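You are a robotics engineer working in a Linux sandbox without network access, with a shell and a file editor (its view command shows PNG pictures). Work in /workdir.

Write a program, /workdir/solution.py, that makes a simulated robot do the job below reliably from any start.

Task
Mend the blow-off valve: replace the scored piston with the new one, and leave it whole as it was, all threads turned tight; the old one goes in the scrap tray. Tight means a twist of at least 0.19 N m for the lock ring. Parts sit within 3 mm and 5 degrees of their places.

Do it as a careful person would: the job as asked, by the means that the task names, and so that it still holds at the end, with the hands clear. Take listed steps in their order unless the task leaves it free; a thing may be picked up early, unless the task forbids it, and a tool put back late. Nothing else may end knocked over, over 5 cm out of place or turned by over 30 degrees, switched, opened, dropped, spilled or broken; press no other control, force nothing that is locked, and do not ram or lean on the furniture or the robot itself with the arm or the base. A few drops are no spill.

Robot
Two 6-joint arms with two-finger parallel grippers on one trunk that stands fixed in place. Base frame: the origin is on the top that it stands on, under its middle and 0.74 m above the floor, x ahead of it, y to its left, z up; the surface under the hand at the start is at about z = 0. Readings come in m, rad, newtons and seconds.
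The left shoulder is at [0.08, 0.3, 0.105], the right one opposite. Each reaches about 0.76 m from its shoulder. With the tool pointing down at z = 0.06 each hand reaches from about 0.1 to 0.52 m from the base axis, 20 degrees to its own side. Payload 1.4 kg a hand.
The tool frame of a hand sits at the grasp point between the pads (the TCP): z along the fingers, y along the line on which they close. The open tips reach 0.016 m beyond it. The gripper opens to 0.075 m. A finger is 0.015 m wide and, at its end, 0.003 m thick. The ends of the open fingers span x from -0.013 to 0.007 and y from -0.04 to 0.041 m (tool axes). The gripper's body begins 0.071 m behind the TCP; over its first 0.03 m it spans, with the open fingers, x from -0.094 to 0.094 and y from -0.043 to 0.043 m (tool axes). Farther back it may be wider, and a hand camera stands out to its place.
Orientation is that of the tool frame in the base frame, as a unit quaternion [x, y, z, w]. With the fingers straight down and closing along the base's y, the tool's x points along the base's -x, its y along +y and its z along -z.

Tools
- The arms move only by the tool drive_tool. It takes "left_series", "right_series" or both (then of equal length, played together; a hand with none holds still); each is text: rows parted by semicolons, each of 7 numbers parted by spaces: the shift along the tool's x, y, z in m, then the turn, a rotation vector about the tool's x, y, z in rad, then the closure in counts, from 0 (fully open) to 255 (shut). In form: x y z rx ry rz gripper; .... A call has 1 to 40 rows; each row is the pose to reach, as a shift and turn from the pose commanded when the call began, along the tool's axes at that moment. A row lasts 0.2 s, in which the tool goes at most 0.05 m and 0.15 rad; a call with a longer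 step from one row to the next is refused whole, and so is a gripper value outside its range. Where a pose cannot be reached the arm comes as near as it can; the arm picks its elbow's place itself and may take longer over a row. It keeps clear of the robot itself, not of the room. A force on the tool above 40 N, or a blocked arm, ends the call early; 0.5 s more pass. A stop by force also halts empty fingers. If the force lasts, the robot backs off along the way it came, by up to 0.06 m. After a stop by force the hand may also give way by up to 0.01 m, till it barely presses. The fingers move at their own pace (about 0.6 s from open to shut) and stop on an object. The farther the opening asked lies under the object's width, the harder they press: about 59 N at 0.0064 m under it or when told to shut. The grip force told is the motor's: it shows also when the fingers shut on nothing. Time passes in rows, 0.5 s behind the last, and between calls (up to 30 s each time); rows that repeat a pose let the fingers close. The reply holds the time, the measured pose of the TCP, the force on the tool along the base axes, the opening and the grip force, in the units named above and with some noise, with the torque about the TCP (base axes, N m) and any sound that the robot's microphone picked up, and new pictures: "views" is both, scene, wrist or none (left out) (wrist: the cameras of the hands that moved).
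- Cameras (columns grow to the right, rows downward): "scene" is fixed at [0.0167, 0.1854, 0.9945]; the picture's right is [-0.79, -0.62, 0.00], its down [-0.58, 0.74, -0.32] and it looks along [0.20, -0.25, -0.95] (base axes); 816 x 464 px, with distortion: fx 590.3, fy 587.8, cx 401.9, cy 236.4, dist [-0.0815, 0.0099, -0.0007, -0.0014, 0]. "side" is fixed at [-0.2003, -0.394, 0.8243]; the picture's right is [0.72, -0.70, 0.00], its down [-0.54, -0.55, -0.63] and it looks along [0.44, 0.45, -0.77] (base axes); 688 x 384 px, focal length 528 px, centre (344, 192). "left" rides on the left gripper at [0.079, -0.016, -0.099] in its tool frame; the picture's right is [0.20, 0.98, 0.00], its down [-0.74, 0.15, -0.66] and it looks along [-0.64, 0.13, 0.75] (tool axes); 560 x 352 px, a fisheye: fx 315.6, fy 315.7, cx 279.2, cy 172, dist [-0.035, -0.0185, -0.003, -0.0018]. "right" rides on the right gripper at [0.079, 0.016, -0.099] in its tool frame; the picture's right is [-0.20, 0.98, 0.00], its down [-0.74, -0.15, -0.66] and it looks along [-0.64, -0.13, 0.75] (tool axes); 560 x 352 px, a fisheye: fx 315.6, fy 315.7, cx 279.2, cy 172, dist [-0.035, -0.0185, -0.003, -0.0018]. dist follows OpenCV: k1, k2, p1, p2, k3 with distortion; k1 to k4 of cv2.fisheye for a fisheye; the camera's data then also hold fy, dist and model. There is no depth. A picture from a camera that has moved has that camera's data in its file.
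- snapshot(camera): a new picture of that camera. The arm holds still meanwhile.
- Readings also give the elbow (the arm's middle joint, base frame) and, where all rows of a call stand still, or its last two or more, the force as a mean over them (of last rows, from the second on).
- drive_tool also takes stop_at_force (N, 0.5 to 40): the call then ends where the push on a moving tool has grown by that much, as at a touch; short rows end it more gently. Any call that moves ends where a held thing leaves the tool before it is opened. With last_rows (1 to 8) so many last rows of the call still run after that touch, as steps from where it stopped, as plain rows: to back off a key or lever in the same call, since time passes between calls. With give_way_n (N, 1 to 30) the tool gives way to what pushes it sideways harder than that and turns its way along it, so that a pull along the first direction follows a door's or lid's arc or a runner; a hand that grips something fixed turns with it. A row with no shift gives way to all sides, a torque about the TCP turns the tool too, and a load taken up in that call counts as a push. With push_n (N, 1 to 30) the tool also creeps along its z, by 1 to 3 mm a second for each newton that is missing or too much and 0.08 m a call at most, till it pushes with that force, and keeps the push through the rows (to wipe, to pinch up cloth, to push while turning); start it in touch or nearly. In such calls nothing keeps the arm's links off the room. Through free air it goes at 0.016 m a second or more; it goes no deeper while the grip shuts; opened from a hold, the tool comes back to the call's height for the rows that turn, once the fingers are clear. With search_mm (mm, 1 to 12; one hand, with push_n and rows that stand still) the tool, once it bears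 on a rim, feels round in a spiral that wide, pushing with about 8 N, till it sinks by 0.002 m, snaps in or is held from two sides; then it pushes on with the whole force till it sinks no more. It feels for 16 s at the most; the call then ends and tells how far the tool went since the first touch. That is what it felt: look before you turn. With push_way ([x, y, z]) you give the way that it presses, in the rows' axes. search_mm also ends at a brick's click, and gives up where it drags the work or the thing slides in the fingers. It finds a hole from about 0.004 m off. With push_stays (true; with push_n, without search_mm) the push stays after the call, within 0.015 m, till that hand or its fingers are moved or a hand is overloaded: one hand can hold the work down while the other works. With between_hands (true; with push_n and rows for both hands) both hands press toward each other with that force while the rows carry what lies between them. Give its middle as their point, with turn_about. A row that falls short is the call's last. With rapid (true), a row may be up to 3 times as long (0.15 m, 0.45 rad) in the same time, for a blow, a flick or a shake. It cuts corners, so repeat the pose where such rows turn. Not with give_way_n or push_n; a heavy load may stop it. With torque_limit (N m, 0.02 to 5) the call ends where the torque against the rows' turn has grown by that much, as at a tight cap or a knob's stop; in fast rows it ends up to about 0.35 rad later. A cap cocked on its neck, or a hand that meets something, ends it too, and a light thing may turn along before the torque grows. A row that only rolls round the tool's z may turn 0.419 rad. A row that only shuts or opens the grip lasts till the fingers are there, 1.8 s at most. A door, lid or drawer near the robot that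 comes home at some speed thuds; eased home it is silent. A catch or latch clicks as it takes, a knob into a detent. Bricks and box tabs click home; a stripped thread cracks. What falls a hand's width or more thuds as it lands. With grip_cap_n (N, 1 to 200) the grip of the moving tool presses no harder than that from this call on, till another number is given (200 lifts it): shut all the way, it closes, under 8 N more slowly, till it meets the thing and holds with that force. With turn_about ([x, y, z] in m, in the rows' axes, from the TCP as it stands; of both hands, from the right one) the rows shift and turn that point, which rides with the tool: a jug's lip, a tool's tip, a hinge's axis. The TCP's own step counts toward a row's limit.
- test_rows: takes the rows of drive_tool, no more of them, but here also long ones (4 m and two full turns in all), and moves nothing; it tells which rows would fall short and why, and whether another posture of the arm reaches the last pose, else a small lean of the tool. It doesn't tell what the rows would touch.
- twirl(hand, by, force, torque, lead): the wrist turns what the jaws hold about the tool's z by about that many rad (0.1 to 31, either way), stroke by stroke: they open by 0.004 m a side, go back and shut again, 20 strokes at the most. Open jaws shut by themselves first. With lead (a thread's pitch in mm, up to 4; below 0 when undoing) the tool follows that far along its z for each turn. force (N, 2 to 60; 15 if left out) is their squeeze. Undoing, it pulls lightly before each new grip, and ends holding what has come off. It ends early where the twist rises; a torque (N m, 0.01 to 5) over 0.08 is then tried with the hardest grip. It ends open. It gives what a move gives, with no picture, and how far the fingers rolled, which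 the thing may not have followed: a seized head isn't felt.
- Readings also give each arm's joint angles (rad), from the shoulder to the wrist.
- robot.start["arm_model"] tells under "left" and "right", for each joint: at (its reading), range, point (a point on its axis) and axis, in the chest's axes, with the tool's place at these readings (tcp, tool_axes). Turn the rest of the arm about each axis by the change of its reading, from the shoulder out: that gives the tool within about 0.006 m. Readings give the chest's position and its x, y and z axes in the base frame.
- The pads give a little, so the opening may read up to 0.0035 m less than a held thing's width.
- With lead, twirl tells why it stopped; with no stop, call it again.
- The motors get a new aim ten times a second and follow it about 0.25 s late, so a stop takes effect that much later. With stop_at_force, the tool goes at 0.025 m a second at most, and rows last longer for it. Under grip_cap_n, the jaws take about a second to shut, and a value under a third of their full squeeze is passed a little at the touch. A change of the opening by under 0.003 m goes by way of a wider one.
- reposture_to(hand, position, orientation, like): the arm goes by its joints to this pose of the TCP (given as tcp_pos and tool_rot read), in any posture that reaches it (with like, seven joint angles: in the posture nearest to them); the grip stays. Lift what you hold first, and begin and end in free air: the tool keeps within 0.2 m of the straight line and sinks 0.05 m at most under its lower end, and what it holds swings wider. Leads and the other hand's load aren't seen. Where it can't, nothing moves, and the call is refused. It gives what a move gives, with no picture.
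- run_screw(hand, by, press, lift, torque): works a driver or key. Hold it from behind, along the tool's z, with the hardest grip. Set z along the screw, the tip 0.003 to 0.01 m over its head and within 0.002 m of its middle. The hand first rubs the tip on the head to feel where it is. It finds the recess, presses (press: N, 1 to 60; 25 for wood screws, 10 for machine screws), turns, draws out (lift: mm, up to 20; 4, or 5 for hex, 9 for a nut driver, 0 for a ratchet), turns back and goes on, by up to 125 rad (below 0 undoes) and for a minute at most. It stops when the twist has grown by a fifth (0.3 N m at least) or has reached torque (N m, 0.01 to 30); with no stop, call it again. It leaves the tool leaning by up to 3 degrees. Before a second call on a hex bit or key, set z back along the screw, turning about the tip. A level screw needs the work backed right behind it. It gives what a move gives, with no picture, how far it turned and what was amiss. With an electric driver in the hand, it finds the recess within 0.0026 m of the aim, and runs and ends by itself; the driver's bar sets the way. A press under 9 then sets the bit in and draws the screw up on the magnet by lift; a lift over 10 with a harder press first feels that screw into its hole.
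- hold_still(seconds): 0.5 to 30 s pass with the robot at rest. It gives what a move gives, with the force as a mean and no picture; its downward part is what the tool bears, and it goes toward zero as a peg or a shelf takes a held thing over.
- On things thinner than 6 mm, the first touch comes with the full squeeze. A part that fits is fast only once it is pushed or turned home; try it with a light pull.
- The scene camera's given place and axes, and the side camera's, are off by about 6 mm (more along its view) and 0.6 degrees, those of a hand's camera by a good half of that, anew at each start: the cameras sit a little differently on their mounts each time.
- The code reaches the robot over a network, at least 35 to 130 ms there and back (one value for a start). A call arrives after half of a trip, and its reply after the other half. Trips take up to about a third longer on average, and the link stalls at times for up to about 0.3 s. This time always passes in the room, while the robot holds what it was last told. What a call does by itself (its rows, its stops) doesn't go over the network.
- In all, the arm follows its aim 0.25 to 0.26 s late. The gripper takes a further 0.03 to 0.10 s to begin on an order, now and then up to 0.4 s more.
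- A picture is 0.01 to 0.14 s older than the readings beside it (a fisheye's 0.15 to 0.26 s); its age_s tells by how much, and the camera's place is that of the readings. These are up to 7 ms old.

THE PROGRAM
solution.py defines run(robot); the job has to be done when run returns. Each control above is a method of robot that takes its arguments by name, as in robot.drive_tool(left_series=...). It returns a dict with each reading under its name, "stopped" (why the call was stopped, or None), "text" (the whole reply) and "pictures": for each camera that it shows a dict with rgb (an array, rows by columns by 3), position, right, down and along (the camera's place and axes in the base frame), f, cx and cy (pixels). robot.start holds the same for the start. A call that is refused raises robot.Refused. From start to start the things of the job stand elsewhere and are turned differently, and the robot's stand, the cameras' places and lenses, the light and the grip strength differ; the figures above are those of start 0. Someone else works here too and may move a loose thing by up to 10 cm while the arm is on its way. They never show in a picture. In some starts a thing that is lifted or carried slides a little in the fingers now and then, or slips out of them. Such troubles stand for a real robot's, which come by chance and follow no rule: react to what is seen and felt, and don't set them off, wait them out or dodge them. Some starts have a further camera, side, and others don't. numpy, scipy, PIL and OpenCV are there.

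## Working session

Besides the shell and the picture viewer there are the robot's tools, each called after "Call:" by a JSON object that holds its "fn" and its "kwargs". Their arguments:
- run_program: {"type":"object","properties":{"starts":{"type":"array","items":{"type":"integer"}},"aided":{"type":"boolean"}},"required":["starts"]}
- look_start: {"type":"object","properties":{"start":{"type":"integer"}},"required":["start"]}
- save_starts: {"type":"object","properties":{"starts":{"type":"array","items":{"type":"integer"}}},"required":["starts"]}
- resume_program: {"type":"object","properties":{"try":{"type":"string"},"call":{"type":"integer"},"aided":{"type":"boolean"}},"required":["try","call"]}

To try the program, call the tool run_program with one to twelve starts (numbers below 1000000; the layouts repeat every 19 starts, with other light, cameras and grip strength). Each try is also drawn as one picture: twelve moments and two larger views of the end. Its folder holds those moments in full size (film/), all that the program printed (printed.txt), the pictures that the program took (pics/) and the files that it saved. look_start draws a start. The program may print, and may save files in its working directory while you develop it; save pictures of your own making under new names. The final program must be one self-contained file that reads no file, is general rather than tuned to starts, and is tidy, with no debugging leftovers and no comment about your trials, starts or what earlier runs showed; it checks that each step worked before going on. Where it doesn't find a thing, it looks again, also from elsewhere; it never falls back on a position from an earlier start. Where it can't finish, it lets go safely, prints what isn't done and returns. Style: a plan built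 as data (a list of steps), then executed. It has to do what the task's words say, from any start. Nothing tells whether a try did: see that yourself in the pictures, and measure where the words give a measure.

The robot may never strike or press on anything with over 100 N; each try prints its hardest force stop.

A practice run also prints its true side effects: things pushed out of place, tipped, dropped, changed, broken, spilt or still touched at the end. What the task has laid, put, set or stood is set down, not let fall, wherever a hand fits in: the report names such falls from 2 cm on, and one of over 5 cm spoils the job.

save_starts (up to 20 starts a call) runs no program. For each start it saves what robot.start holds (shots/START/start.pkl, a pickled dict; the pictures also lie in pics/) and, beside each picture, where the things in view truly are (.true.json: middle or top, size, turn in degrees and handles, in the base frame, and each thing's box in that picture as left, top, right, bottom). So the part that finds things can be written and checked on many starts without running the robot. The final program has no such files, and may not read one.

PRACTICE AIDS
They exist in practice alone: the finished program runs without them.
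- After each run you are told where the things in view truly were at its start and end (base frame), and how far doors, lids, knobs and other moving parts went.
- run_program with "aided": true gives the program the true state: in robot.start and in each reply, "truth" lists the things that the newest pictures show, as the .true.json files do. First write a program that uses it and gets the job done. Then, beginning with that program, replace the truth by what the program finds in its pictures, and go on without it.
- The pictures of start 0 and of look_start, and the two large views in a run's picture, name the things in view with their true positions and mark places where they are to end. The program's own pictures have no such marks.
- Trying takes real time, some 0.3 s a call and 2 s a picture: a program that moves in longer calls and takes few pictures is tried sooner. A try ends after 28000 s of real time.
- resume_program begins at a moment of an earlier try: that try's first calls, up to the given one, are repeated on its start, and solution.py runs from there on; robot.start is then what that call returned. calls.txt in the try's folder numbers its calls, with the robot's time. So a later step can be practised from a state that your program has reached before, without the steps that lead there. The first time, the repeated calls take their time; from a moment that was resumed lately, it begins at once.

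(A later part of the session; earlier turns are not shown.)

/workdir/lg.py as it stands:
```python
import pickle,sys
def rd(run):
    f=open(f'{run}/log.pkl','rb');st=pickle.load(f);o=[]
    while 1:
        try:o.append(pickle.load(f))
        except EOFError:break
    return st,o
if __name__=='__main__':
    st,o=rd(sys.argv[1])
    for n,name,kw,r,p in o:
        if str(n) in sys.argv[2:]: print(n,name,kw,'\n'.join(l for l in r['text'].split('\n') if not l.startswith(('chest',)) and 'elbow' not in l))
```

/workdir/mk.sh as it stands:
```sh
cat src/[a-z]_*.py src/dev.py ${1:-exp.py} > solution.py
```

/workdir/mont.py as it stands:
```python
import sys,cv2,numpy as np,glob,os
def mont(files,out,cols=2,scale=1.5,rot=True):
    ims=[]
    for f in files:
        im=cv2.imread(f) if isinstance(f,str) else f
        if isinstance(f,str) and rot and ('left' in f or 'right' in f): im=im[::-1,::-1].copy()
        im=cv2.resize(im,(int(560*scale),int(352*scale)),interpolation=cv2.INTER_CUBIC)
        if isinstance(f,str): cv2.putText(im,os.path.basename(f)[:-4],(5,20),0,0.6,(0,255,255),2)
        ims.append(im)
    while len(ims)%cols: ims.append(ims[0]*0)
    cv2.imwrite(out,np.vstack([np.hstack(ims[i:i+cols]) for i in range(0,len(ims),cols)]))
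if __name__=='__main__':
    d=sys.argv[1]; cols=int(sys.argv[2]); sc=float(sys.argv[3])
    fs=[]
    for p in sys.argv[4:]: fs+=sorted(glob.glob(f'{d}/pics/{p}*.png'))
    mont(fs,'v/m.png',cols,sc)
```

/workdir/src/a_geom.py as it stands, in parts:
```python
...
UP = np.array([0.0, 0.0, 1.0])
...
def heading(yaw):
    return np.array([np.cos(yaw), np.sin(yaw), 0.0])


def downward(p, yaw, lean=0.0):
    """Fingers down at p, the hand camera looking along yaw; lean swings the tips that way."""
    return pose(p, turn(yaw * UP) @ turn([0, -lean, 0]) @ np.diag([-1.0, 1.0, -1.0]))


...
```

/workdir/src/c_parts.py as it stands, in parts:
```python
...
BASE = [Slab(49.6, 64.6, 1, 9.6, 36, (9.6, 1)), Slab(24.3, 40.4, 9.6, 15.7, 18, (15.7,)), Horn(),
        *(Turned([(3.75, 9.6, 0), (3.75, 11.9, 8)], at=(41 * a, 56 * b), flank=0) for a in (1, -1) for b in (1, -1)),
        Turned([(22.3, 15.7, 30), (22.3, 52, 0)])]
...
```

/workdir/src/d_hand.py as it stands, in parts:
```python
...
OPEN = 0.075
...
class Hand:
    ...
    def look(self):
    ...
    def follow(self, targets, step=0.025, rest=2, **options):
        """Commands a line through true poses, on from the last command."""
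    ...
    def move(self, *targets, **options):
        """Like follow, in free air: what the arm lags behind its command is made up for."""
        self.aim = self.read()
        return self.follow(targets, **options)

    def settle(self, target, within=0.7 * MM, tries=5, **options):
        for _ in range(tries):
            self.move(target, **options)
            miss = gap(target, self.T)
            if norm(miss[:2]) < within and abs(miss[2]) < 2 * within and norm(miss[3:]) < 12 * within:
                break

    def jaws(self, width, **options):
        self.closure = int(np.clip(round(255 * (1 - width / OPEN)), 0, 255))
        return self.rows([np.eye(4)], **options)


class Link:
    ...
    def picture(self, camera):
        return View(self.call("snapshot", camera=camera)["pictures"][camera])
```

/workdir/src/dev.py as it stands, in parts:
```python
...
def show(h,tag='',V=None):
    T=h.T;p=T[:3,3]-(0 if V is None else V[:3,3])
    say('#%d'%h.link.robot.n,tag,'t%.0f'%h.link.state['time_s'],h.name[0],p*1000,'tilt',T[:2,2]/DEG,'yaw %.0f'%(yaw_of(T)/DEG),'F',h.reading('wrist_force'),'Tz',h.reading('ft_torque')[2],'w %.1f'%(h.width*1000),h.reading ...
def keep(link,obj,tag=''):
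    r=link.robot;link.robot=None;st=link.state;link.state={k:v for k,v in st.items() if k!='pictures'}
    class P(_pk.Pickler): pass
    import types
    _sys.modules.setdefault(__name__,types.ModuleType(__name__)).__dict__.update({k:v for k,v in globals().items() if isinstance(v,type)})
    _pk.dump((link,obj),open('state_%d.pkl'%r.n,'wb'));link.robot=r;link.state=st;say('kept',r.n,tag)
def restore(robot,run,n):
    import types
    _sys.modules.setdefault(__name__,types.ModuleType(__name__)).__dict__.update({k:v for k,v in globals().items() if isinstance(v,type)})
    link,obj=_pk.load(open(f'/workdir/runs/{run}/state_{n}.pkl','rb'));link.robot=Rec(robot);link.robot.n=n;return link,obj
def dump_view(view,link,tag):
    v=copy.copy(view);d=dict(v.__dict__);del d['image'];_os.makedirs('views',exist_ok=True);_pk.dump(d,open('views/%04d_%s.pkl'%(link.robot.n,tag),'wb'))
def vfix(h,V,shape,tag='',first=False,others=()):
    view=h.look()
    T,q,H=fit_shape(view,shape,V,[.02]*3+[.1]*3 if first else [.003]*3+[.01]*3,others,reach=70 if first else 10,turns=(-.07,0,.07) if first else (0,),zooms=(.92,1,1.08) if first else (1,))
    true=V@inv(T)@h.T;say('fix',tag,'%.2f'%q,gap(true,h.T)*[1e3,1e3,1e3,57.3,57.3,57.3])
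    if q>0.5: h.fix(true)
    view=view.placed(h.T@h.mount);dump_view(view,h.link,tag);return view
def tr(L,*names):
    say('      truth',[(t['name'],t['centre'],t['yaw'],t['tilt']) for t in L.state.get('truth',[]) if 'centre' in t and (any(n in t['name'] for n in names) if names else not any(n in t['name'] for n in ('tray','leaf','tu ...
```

```bash
cd /workdir && cat $(ls -d runs/* | tail -1)/out.txt
```

```text
fix f 0.62 [-0.6  0.4  0.6 -0.2 -0.3  0.2]
#24 pre t31 r [ 0.2 -0.  67.5] tilt [-0.   0.4] yaw -19 F [-0.5, 1.7, 1.0] Tz 0.01 w 75.0 0.1
#25 grip t33 r [-0.4 -0.3 67.4] tilt [-0.   0.1] yaw -19 F [-0.8, -2.3, -0.4] Tz 0.03 w 57.1 21.2
#26 turned t38 r [-1.2  1.8 69.4] tilt [-0.7  0.7] yaw 140 F [1.3, 3.7, 1.4] Tz -0.06 w 57.1 21.2
#27 pull t39 r [-1.5  0.7 69.9] tilt [-0.8  0.3] yaw 140 F [0.0, -1.6, -3.8] Tz -0.06 w 57.1 21.8
      truth [('valve dome', [0.215, -0.02, 0.088], -90.0, 0), ('lock ring', [0.215, -0.02, 0.063], 69.0, 0)]
kept 28 
fix f 0.64 [-0.7  0.2 -0.  -0.2 -0.3  0.1]
#36 pre t52 r [ 0.2 -0.3 68.4] tilt [0.1 0.2] yaw -19 F [-1.3, -1.3, -0.1] Tz -0.01 w 75.0 0.1
#37 grip t54 r [ 0.4 -0.6 68.5] tilt [-0.   0.1] yaw -19 F [-0.9, 0.5, 1.3] Tz -0.06 w 57.1 22.3
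#38 turned t58 r [-1.6  2.3 70.6] tilt [-0.7  0.5] yaw 141 F [0.9, 2.2, 1.4] Tz -0.08 w 57.1 21.9
#39 pull t60 r [-1.8  1.1 71.2] tilt [-0.9  0.2] yaw 141 F [-2.0, -3.5, -6.8] Tz -0.03 w 57.1 21.6
      truth [('valve dome', [0.215, -0.02, 0.088], -90.0, 0), ('lock ring', [0.215, -0.02, 0.063], -132.0, 0)]
kept 40 
fix f 0.63 [ 0.5 -0.4  0.1  0.4  0.2 -0. ]
#49 pre t73 r [ 0.6 -0.  70.2] tilt [-0.1 -0.1] yaw -19 F [-1.3, -2.0, 3.1] Tz 0.01 w 75.0 0.1
#50 grip t75 r [-0.  -0.5 69.2] tilt [-0.1 -0.3] yaw -19 F [-1.1, -2.9, -1.6] Tz 0.03 w 57.1 21.4
#51 turned t80 r [-1.4  2.1 71.9] tilt [-0.2  0.2] yaw 140 F [0.5, 2.4, 3.2] Tz -0.04 w 57.1 21.6
#52 pull t82 r [-1.5  0.5 72.4] tilt [-0.3  0.1] yaw 140 F [-2.0, -2.1, -5.6] Tz -0.09 w 57.1 21.6
      truth [('valve dome', [0.215, -0.02, 0.088], -90.0, 0), ('lock ring', [0.215, -0.02, 0.064], 28.0, 0)]
kept 53 
fix f 0.64 [ 0.4  0.3  0.1 -0.  -0.  -0.2]
#62 pre t95 r [ 0.5 -0.2 70.4] tilt [0.2 0.1] yaw -19 F [0.1, -1.1, 0.7] Tz 0.02 w 75.0 0.1
#63 grip t97 r [ 0.1 -0.5 69.7] tilt [-0.2  0.3] yaw -19 F [-0.4, -0.9, 0.2] Tz -0.03 w 57.1 21.3
#64 turned t102 r [-0.5  1.4 71.9] tilt [-0.5  0.6] yaw 141 F [1.7, 3.4, 2.3] Tz -0.06 w 57.1 21.7
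#65 pull t103 r [-0.9  0.6 72.2] tilt [-0.7  0.4] yaw 141 F [-0.9, -1.5, -3.4] Tz -0.03 w 57.1 21.7
      truth [('valve dome', [0.215, -0.02, 0.088], -90.0, 0), ('lock ring', [0.215, -0.02, 0.065], -171.0, 0)]
kept 66 
fix f 0.65 [-0.4 -0.1 -0.2 -0.1  0.2  0.2]
#72 pre t113 r [ 0.2 -0.3 71.2] tilt [-0.1 -0.1] yaw -19 F [1.8, 1.9, -0.2] Tz -0.03 w 75.0 0.0
#73 grip t115 r [-0.1 -0.4 71.8] tilt [0.1 0.1] yaw -19 F [-0.1, 0.7, -0.4] Tz 0.04 w 56.8 21.9
#74 turned t120 r [-1.   1.5 74.2] tilt [-0.4  0.7] yaw 140 F [1.0, 2.3, 1.2] Tz -0.08 w 56.8 21.0
#75 pull t121 r [-1.3  0.5 74.6] tilt [-0.6  0.5] yaw 141 F [-0.7, -0.4, -4.0] Tz -0.06 w 56.8 21.2
      truth [('valve dome', [0.215, -0.02, 0.088], -90.0, 0), ('lock ring', [0.215, -0.02, 0.065], -12.0, 0)]
kept 76 
fix f 0.65 [-0.  -0.2  0.1 -0.1 -0.4  0. ]
#83 pre t132 r [-0.1 -0.3 71.9] tilt [ 0.4 -0.1] yaw -19 F [0.5, -0.2, -0.5] Tz 0.02 w 74.8 0.2
#84 grip t134 r [-0.6 -0.4 72.9] tilt [ 0.1 -0.1] yaw -19 F [2.9, 3.6, 0.8] Tz 0.02 w 56.6 22.0
#85 turned t139 r [-1.   1.4 74.9] tilt [-0.1  0. ] yaw 140 F [0.7, 2.1, 0.0] Tz -0.08 w 56.6 20.7
#86 pull t140 r [-0.9  0.2 75.1] tilt [-0.2 -0.3] yaw 140 F [-1.3, -3.4, -5.8] Tz -0.03 w 56.6 20.9
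      truth [('valve dome', [0.215, -0.02, 0.088], -90.0, 0), ('lock ring', [0.215, -0.02, 0.066], 149.0, 0)]
kept 87 
fix f 0.68 [-1.   0.4 -0.3 -0.1 -0.3  0.2]
#93 pre t151 r [-0.3 -0.2 73.2] tilt [0.3 0.1] yaw -19 F [-1.3, 0.4, -1.0] Tz -0.01 w 74.5 0.1
#94 grip t152 r [ 0.  -0.7 73.7] tilt [ 0.2 -0. ] yaw -19 F [-1.4, -0.1, 0.2] Tz -0.02 w 56.3 21.8
#95 turned t158 r [-1.2  1.8 76.5] tilt [-0.8  0.6] yaw 141 F [-0.3, 1.6, 1.4] Tz -0.04 w 56.3 22.6
#96 pull t159 r [-1.7  1.2 80.2] tilt [-0.6  0.3] yaw 141 F [0.4, -0.8, -1.7] Tz -0.04 w 56.3 22.6
      truth [('valve dome', [0.215, -0.021, 0.088], -90.0, 0), ('lock ring', [0.216, -0.021, 0.071], -51.0, 1)]
kept 97 
```

```bash
cd /workdir && cat > exp.py <<'E'
def bearing(h,p): return np.arctan2(*(np.array(p)-h.base)[1::-1])
def survey(h,V,rad,tag):
    v=V[:3,3]
    for d,z,dy,ln in ((0.05,0.15,0,0),(0.07,0.12,0.7,0),(0.07,0.08,0,0.3),(0.06,0.12,-0.6,0),(0.02,0.15,0,0)):
        h.move(downward(v-d*heading(rad+dy)+z*UP,rad+dy,ln));vfix(h,V,BASE,tag)
def run(robot):
    L,(h,o,V)=restore(robot,'006_start0',97);v=V[:3,3]
    rad=bearing(h,v)
    h.follow([downward(v+0.11*UP,rad+1.4)],step=0.005);show(h,'up',V);vfix(h,V,BASE,'ringheld')
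    h.follow([downward(v+0.15*UP,rad+1.4)],step=0.005);show(h,'up',V);vfix(h,V,BASE,'ringheld');L.picture('left');tr(L)
    S=np.array([0.22,-0.37,0]);a=bearing(h,S)+0.8
    h.move(downward(S+0.15*UP,a));dump_view(h.look(),L,'ringair');h.settle(downward(S+0.03*UP,a),tries=2);dump_view(h.look(),L,'ringair')
    h.follow([downward(S+0.005*UP,a)],step=0.002,stop_at_force=4);show(h,'set');dump_view(h.look(),L,'ringdown')
    h.jaws(OPEN);h.move(downward(S+0.05*UP,a));dump_view(h.look(),L,'ringtable');tr(L)
    h.move(downward(S+0.07*UP-0.04*heading(a),a));dump_view(h.look(),L,'ringtable')
    h.move(downward(S+0.15*UP,a))
    survey(h,V,rad,'dome')
    h.settle(downward(v+0.135*UP,rad));vfix(h,V,BASE,'dome');h.settle(downward(v+0.097*UP,rad));vfix(h,V,BASE,'dome');show(h,'',V)
    h.jaws(0,grip_cap_n=20);show(h,'grip',V);keep(L,(h,o,V))
    for z in (0.115,0.135,0.16):
        h.follow([downward(v+z*UP,rad)],step=0.004);show(h,'up',V);vfix(h,V,BASE,'domeheld');L.picture('left');tr(L)
    keep(L,(h,o,V))
E
sh mk.sh
```

```text
(no output)
```

Call:
{"fn": "resume_program", "kwargs": {"try": "006_start0", "call": 97, "aided": true}}

```text
start 0: the program ran to its end; ended at 214 s after 47 calls; force stops 0; side effects: bv dome is still touched; picture: runs/007_start0/film.png
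truly, at the start (base frame, m): new piston middle [0.289, 0.124, 0.027], turned 101.0 degrees; valve dome middle [0.215, -0.02, 0.088], turned -90.0 degrees; lock ring middle [0.215, -0.02, 0.062], turned -90.0 degrees; scrap top [0.2, -0.21, 0.004], turned -90.0 degrees; scrap tray middle [0.2, -0.21, 0.015], turned -90.0 degrees; leaflet middle [0.487, -0.004, 0.133], turned -99.0 degrees; sealed tub middle [0.63, 0.53, 0.025], turned -104.0 degrees; aerosol can middle [0.63, -0.58, 0.098], turned -76.0 degrees
truly, at the end (base frame, m): new piston middle [0.289, 0.124, 0.027], turned 101.0 degrees; piston spring middle [0.215, -0.02, 0.072], turned -90.0 degrees; spring seat middle [0.215, -0.019, 0.093], turned -90.0 degrees; valve dome middle [0.213, -0.021, 0.148], turned -90.0 degrees; lock ring middle [0.222, -0.366, 0.01], turned -169.0 degrees; scored piston middle [0.215, -0.02, 0.057], turned -90.0 degrees; scrap top [0.2, -0.21, 0.004], turned -90.0 degrees; scrap tray middle [0.2, -0.21, 0.015], turned -90.0 degrees; leaflet middle [0.487, -0.004, 0.133], turned -99.0 degrees
```

```bash
cd /workdir && R=$(ls -d runs/* | tail -1); grep -v '^fix' $R/out.txt; python3 -c "
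from mont import *
fs=sorted(glob.glob('$R/pics/*.png'));print(len(fs))
mont([fs[-i] for i in (21,19,15,11,10,6,5,2,1)],'v/m.png',3,1.1)
"
```

```text
#98 up t161 r [ -1.1   1.5 107.1] tilt [-0.7 -0. ] yaw 141 F [0.6, 0.0, -1.1] Tz 0.01 w 56.3 21.9
#100 up t164 r [  1.   -0.6 149.2] tilt [-0.4  0.3] yaw 141 F [-0.1, -1.0, -2.3] Tz -0.02 w 56.3 21.5
      truth [('new piston', [0.289, 0.124, 0.027], 101.0, 0), ('valve dome', [0.216, -0.02, 0.088], -90.0, 0), ('lock ring', [0.217, -0.021, 0.141], -51.0, 1)]
   # 108 drive_tool STOP stopped in row 9 (right hand): the force on the tool changed by as much as was asked; the commanded pose now lies on the row's line, as far along as the tool got
#108 set t174 r [ 219.6 -369.3   19.1] tilt [0. 0.] yaw 22 F [-1.0, 0.2, 0.0] Tz 0.02 w 56.3 22.3
      truth [('new piston', [0.289, 0.124, 0.027], 101.0, 0), ('valve dome', [0.216, -0.02, 0.088], -90.0, 0), ('lock ring', [0.222, -0.366, 0.01], -169.0, 0)]
#134  t203 r [ 0.5 -2.1 98.6] tilt [-0.2  0.1] yaw 61 F [0.8, 0.3, 0.1] Tz 0.03 w 75.0 0.1
#135 grip t206 r [-0.2 -1.9 98.6] tilt [-0.2  0.1] yaw 61 F [-1.0, -1.3, -0.1] Tz -0.07 w 36.4 16.4
kept 135 
#136 up t208 r [ -1.4  -0.  112.8] tilt [-0.1  0.4] yaw 61 F [0.4, -0.5, -1.5] Tz 0.0 w 36.4 16.0
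      truth [('new piston', [0.289, 0.124, 0.027], 101.0, 0), ('piston spring', [0.215, -0.02, 0.072], -90.0, 0), ('valve dome', [0.215, -0.019, 0.102], -90.0, 1), ('lock ring', [0.222, -0.366, 0.01], -169.0, 0), ('scored piston', [0.215, -0.02, 0.057], -90.0, 0)]
#139 up t211 r [ -1.3   0.8 133.1] tilt [-0.3  0. ] yaw 61 F [0.4, 1.2, -1.3] Tz 0.02 w 36.4 16.0
      truth [('new piston', [0.289, 0.124, 0.027], 101.0, 0), ('piston spring', [0.215, -0.02, 0.072], -90.0, 0), ('spring seat', [0.215, -0.019, 0.093], -90.0, 0), ('valve dome', [0.214, -0.019, 0.122], -90.0, 1), ('lock ring', [0.222, -0.366, 0.01], -169.0, 0), ('scored piston', [0.215, -0.02, 0.057], -90.0, 0)]
#142 up t214 r [ -1.4  -0.5 158.5] tilt [-0.3  0.3] yaw 61 F [-0.5, -1.0, -1.2] Tz -0.02 w 36.4 16.2
      truth [('new piston', [0.289, 0.124, 0.027], 101.0, 0), ('piston spring', [0.215, -0.02, 0.072], -90.0, 0), ('spring seat', [0.215, -0.019, 0.093], -90.0, 0), ('valve dome', [0.213, -0.021, 0.148], -90.0, 1), ('lock ring', [0.222, -0.366, 0.01], -169.0, 0), ('scored piston', [0.215, -0.02, 0.057], -90.0, 0)]
kept 144 
22
```

View /workdir/v/m.png

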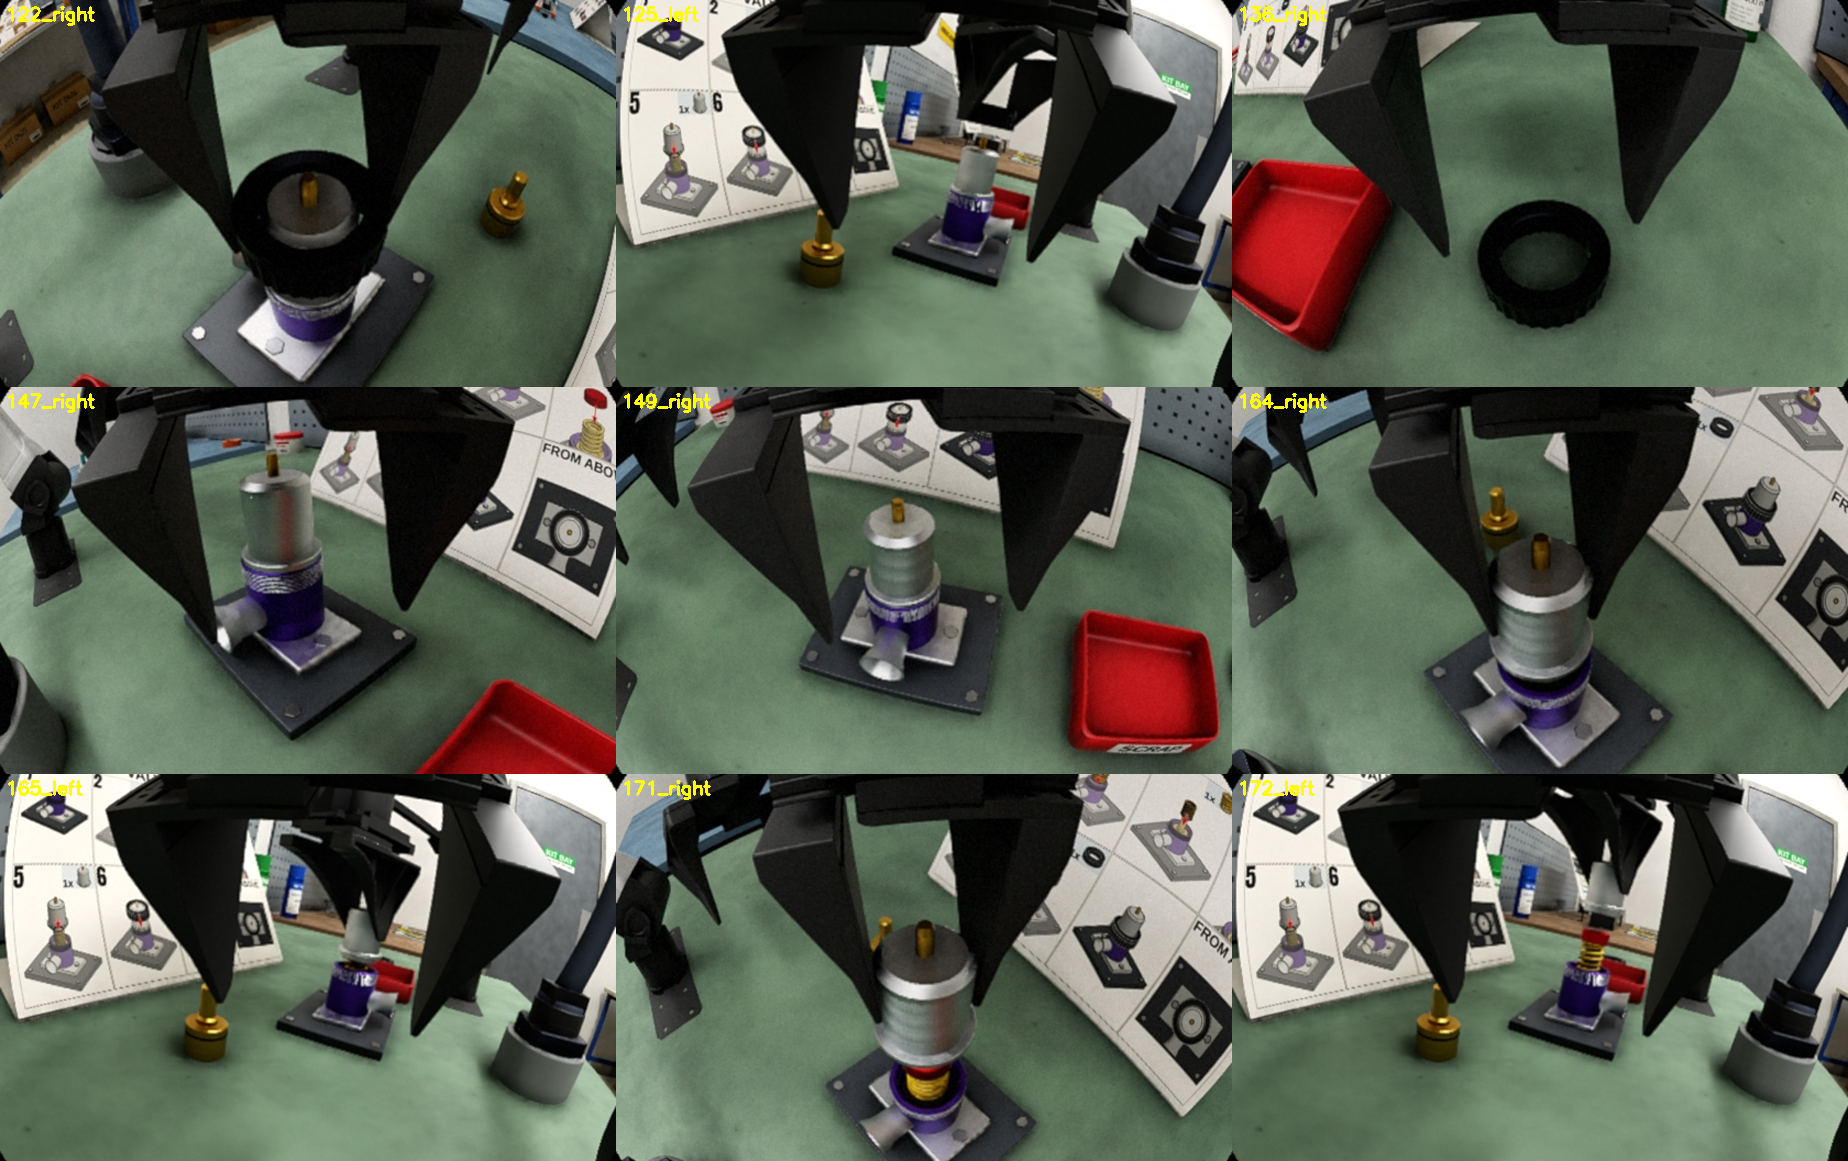

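```bash
cd /workdir && python3 -c "
from lg import *
st,o=rd('runs/007_start0')
for t in o[-1][3]['truth']: print({k:v for k,v in t.items() if k!='box'}) if t['name'][:2] in('pi','sp','sc','va','lo') else 0
"
cat > exp.py <<'E'
def bearing(h,p): return np.arctan2(*(np.array(p)-h.base)[1::-1])
def survey(h,V,rad,tag):
    v=V[:3,3]
    for d,z,dy,ln in ((0.05,0.15,0,0),(0.07,0.12,0.7,0),(0.07,0.08,0,0.3),(0.06,0.12,-0.6,0),(0.02,0.14,0,0)):
        h.move(downward(v-d*heading(rad+dy)+z*UP,rad+dy,ln));vfix(h,V,BASE,tag)
def put(h,L,S,z,tag,da=0):
    S=np.array(S);a=bearing(h,S)+da
    h.move(downward(S+0.15*UP,a));dump_view(h.look(),L,tag+'air');h.settle(downward(S+(z+0.012)*UP,a),tries=2);dump_view(h.look(),L,tag+'air')
    h.follow([downward(S+(z-0.01)*UP,a)],step=0.002,stop_at_force=3);show(h,'set');dump_view(h.look(),L,tag+'down')
    h.jaws(min(OPEN,h.width+0.02));h.move(downward(S+(z+0.04)*UP,a));h.jaws(OPEN);dump_view(h.look(),L,tag+'table');tr(L)
    h.move(downward(S+(z+0.02)*UP-0.06*heading(a),a,0.3));dump_view(h.look(),L,tag+'table')
    h.move(downward(S+(z+0.05)*UP-0.04*heading(a),a));dump_view(h.look(),L,tag+'table')
    h.move(downward(S+0.15*UP,a))
def take(h,L,V,z,w,cap,tag,ups):
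    v=V[:3,3];rad=bearing(h,v)
    h.jaws(w);h.settle(downward(v+(z+0.03)*UP,rad));vfix(h,V,BASE,tag);h.settle(downward(v+z*UP,rad));vfix(h,V,BASE,tag);show(h,'',V);keep(L,(h,V))
    h.jaws(0,grip_cap_n=cap);show(h,'grip',V);vfix(h,V,BASE,tag+'grip')
    for u in ups:
        h.follow([downward(v+(z+u)*UP,rad)],step=0.004);show(h,'up',V);vfix(h,V,BASE,tag+'held');tr(L,'spring','scored')
    L.picture('left')
def run(robot):
    L,(h,o,V)=restore(robot,'007_start0',144);v=V[:3,3]
    rad=bearing(h,v)
    put(h,L,[0.32,-0.33,0],0.042,'dome')
    survey(h,V,rad,'seat')
    take(h,L,V,0.103,0.045,8,'seat',(0.015,0.04))
    put(h,L,[0.11,-0.13,0],0.017,'seat')
    survey(h,V,rad,'spring')
    take(h,L,V,0.089,0.045,8,'spring',(0.02,0.05))
    put(h,L,[0.31,-0.11,0],0.035,'spring')
    survey(h,V,rad,'piston')
    take(h,L,V,0.084,0.03,20,'piston',(0.02,0.05))
    keep(L,(h,o,V))
E
sh mk.sh
```

```text
{'name': 'piston spring', 'centre': [0.215, -0.02, 0.072], 'size': [0.025, 0.025, 0.032], 'yaw': -90.0, 'tilt': 0, 'foot_top_z': [0.056, 0.088]}
{'name': 'spring seat', 'centre': [0.215, -0.019, 0.093], 'size': [0.028, 0.028, 0.015], 'yaw': -90.0, 'tilt': 0, 'foot_top_z': [0.085, 0.1]}
{'name': 'valve dome', 'centre': [0.213, -0.021, 0.148], 'size': [0.045, 0.045, 0.063], 'yaw': -90.0, 'tilt': 1, 'foot_top_z': [0.116, 0.18]}
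{'name': 'lock ring', 'centre': [0.222, -0.366, 0.01], 'size': [0.058, 0.058, 0.02], 'yaw': -169.0, 'tilt': 0, 'foot_top_z': [0.0, 0.02]}
{'name': 'scored piston', 'centre': [0.215, -0.02, 0.057], 'size': [0.032, 0.032, 0.054], 'yaw': -90.0, 'tilt': 0, 'foot_top_z': [0.03, 0.084]}
{'name': 'scrap', 'top': [0.2, -0.21, 0.004], 'size': [0.124, 0.094], 'yaw': -90.0}
{'name': 'scrap tray', 'centre': [0.2, -0.21, 0.015], 'size': [0.13, 0.1, 0.03], 'yaw': -90.0, 'tilt': 0, 'foot_top_z': [0.0, 0.03]}
```

Call:
{"fn": "resume_program", "kwargs": {"try": "007_start0", "call": 144, "aided": true}}

```text
start 0: the program ran to its end; ended at 355 s after 127 calls; force stops 0; side effects: bv worn is still touched; picture: runs/008_start0/film.png
truly, at the start (base frame, m): new piston middle [0.289, 0.124, 0.027], turned 101.0 degrees; valve dome middle [0.215, -0.02, 0.088], turned -90.0 degrees; lock ring middle [0.215, -0.02, 0.062], turned -90.0 degrees; scrap top [0.2, -0.21, 0.004], turned -90.0 degrees; scrap tray middle [0.2, -0.21, 0.015], turned -90.0 degrees; leaflet middle [0.487, -0.004, 0.133], turned -99.0 degrees; sealed tub middle [0.63, 0.53, 0.025], turned -104.0 degrees; aerosol can middle [0.63, -0.58, 0.098], turned -76.0 degrees
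truly, at the end (base frame, m): new piston middle [0.289, 0.124, 0.027], turned 101.0 degrees; piston spring middle [0.312, -0.111, 0.016], turned -113.0 degrees; spring seat middle [0.111, -0.132, 0.008], turned -76.0 degrees; valve dome middle [0.324, -0.323, 0.031], turned -157.0 degrees; lock ring middle [0.222, -0.366, 0.01], turned -169.0 degrees; scored piston middle [0.217, -0.021, 0.103], turned -90.0 degrees; scrap top [0.2, -0.21, 0.004], turned -90.0 degrees; scrap tray middle [0.2, -0.21, 0.015], turned -90.0 degrees; leaflet middle [0.487, -0.004, 0.133], turned -99.0 degrees
```

```bash
cd /workdir && R=$(ls -d runs/* | tail -1); grep -v '^fix' $R/out.txt | sed "s/('new piston[^)]*)//; s/('lock ring[^)]*)//" | cut -c1-250; ls $R/views | tr '\n' ' '
```

```text
   # 150 drive_tool STOP stopped in row 3 (right hand): the force on the tool changed by as much as was asked; the commanded pose now lies on the row's line, as far along as the tool got
#150 set t222 r [ 317.4 -329.2   49.8] tilt [-0.4  0. ] yaw -7 F [-0.3, -0.4, -1.5] Tz 0.04 w 36.4 16.1
      truth [, ('piston spring', [0.215, -0.02, 0.072], -90.0, 0), ('spring seat', [0.215, -0.019, 0.093], -90.0, 0), ('valve dome', [0.324, -0.323, 0.031], -157.0, 0), , ('scored piston', [0.215, -0.02, 0.057], -90.0, 0)]
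#181  t256 r [  1.7  -0.3 105.2] tilt [-0.4 -0.2] yaw 61 F [-0.7, 0.5, 0.6] Tz -0.01 w 45.1 0.0
kept 181 
#182 grip t258 r [  1.5   0.1 104.7] tilt [-0.4 -0.1] yaw 61 F [-0.6, -0.3, -0.4] Tz -0.05 w 27.2 5.9
#184 up t261 r [  1.4   1.4 114.9] tilt [-0.   0.1] yaw 61 F [0.0, 0.5, -1.0] Tz 0.03 w 27.2 6.6
      truth [('piston spring', [0.216, -0.02, 0.072], -90.0, 0), ('spring seat', [0.217, -0.021, 0.103], -89.0, 2), ('scored piston', [0.215, -0.02, 0.057], -90.0, 0)]
#186 up t263 r [  2.4   1.5 143.4] tilt [-0.   0.5] yaw 61 F [0.4, -0.9, -1.7] Tz 0.02 w 27.2 6.0
      truth [('piston spring', [0.216, -0.02, 0.072], -90.0, 0), ('spring seat', [0.217, -0.02, 0.131], -89.0, 2), ('scored piston', [0.215, -0.02, 0.057], -90.0, 0)]
   # 194 drive_tool STOP stopped in row 3 (right hand): the force on the tool changed by as much as was asked; the commanded pose now lies on the row's line, as far along as the tool got
#194 set t270 r [ 109.7 -131.    26.8] tilt [-0.1 -0.3] yaw 74 F [0.4, 2.4, 0.0] Tz -0.04 w 27.2 6.1
      truth [, ('piston spring', [0.216, -0.02, 0.072], -90.0, 0), ('spring seat', [0.111, -0.132, 0.008], -76.0, 0), ('valve dome', [0.324, -0.323, 0.031], -157.0, 0), , ('scored piston', [0.215, -0.02, 0.057], -90.0, 0)]
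#223  t300 r [ 1.5 -1.  88.5] tilt [-0.5 -0.2] yaw 61 F [0.8, 1.2, 1.1] Tz 0.02 w 45.1 0.0
kept 223 
#224 grip t303 r [ 1.2 -0.6 88.5] tilt [-0.5 -0.2] yaw 61 F [-0.2, 2.0, -1.1] Tz -0.01 w 24.4 7.0
#226 up t306 r [  0.4  -0.1 105.9] tilt [-0.5 -0.3] yaw 61 F [1.5, -0.3, -1.3] Tz 0.03 w 24.4 7.2
      truth [('piston spring', [0.216, -0.02, 0.089], -90.0, 1), ('spring seat', [0.111, -0.132, 0.008], -76.0, 0), ('scored piston', [0.216, -0.02, 0.057], -90.0, 0)]
#228 up t308 r [  0.2  -0.  136.1] tilt [-0.5 -0.4] yaw 61 F [1.3, -1.8, -1.9] Tz 0.01 w 24.4 7.4
      truth [('piston spring', [0.215, -0.021, 0.119], -90.0, 1), ('spring seat', [0.111, -0.132, 0.008], -76.0, 0), ('scored piston', [0.216, -0.02, 0.057], -90.0, 0)]
   # 236 drive_tool STOP stopped in row 3 (right hand): the force on the tool changed by as much as was asked; the commanded pose now lies on the row's line, as far along as the tool got
#236 set t316 r [ 310.4 -111.1   44.9] tilt [-0.4 -0.1] yaw 37 F [-1.6, -0.5, 0.3] Tz -0.01 w 24.4 7.0
      truth [, ('piston spring', [0.312, -0.111, 0.016], -113.0, 0), ('spring seat', [0.111, -0.132, 0.008], -76.0, 0), ('valve dome', [0.324, -0.323, 0.031], -157.0, 0), , ('scored piston', [0.216, -0.02, 0.057], -90.0, 0)]
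#264  t347 r [ 1.3 -0.8 82.7] tilt [-0.2 -0. ] yaw 61 F [1.4, 0.5, 1.0] Tz -0.01 w 30.0 0.1
kept 264 
#265 grip t349 r [ 0.3  0.3 83.2] tilt [-0.3  0.4] yaw 61 F [0.8, 3.3, 0.5] Tz -0.04 w 11.2 18.9
#267 up t352 r [ 0.6  1.1 99.3] tilt [-0.6  0. ] yaw 61 F [0.6, -0.9, -2.1] Tz 0.03 w 11.2 18.9
      truth [('piston spring', [0.312, -0.111, 0.016], -113.0, 0), ('spring seat', [0.111, -0.132, 0.008], -76.0, 0), ('scored piston', [0.216, -0.02, 0.073], -90.0, 1)]
#269 up t354 r [  1.8   0.6 129.7] tilt [-0.2 -0.2] yaw 61 F [1.0, 1.0, -0.7] Tz 0.01 w 11.2 18.7
      truth [('piston spring', [0.312, -0.111, 0.016], -113.0, 0), ('spring seat', [0.111, -0.132, 0.008], -76.0, 0), ('scored piston', [0.217, -0.021, 0.103], -90.0, 0)]
kept 271 
0146_domeair.pkl 0149_domeair.pkl 0151_domedown.pkl 0155_dometable.pkl 0157_dometable.pkl 0159_dometable.pkl 0162_seat.pkl 0164_seat.pkl 0166_seat.pkl 0168_seat.pkl 0170_seat.pkl 0175_seat.pkl 0181_seat.pkl 0183_seatgrip.pkl 0185_seatheld.pkl 0187_seatheld.pkl 0190_seatair.pkl 0193_seatair.pkl 0195_seatdown.pkl 0199_seattable.pkl 0201_seattable.pkl 0203_seattable.pkl 0206_spring.pkl 0208_spring.pkl 0210_spring.pkl 0212_spring.pkl 0214_spring.pkl 0221_spring.pkl 0223_spring.pkl 0225_springgrip.pkl 0227_springheld.pkl 0229_springheld.pkl 0232_springair.pkl 0235_springair.pkl 0237_springdown.pkl 0241_springtable.pkl 0243_springtable.pkl 0245_springtable.pkl 0248_piston.pkl 0250_piston.pkl 0252_piston.pkl 0254_piston.pkl 0256_piston.pkl 0260_piston.pkl 0264_piston.pkl 0266_pistongrip.pkl 0268_pistonheld.pkl 0270_pistonheld.pkl 
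```

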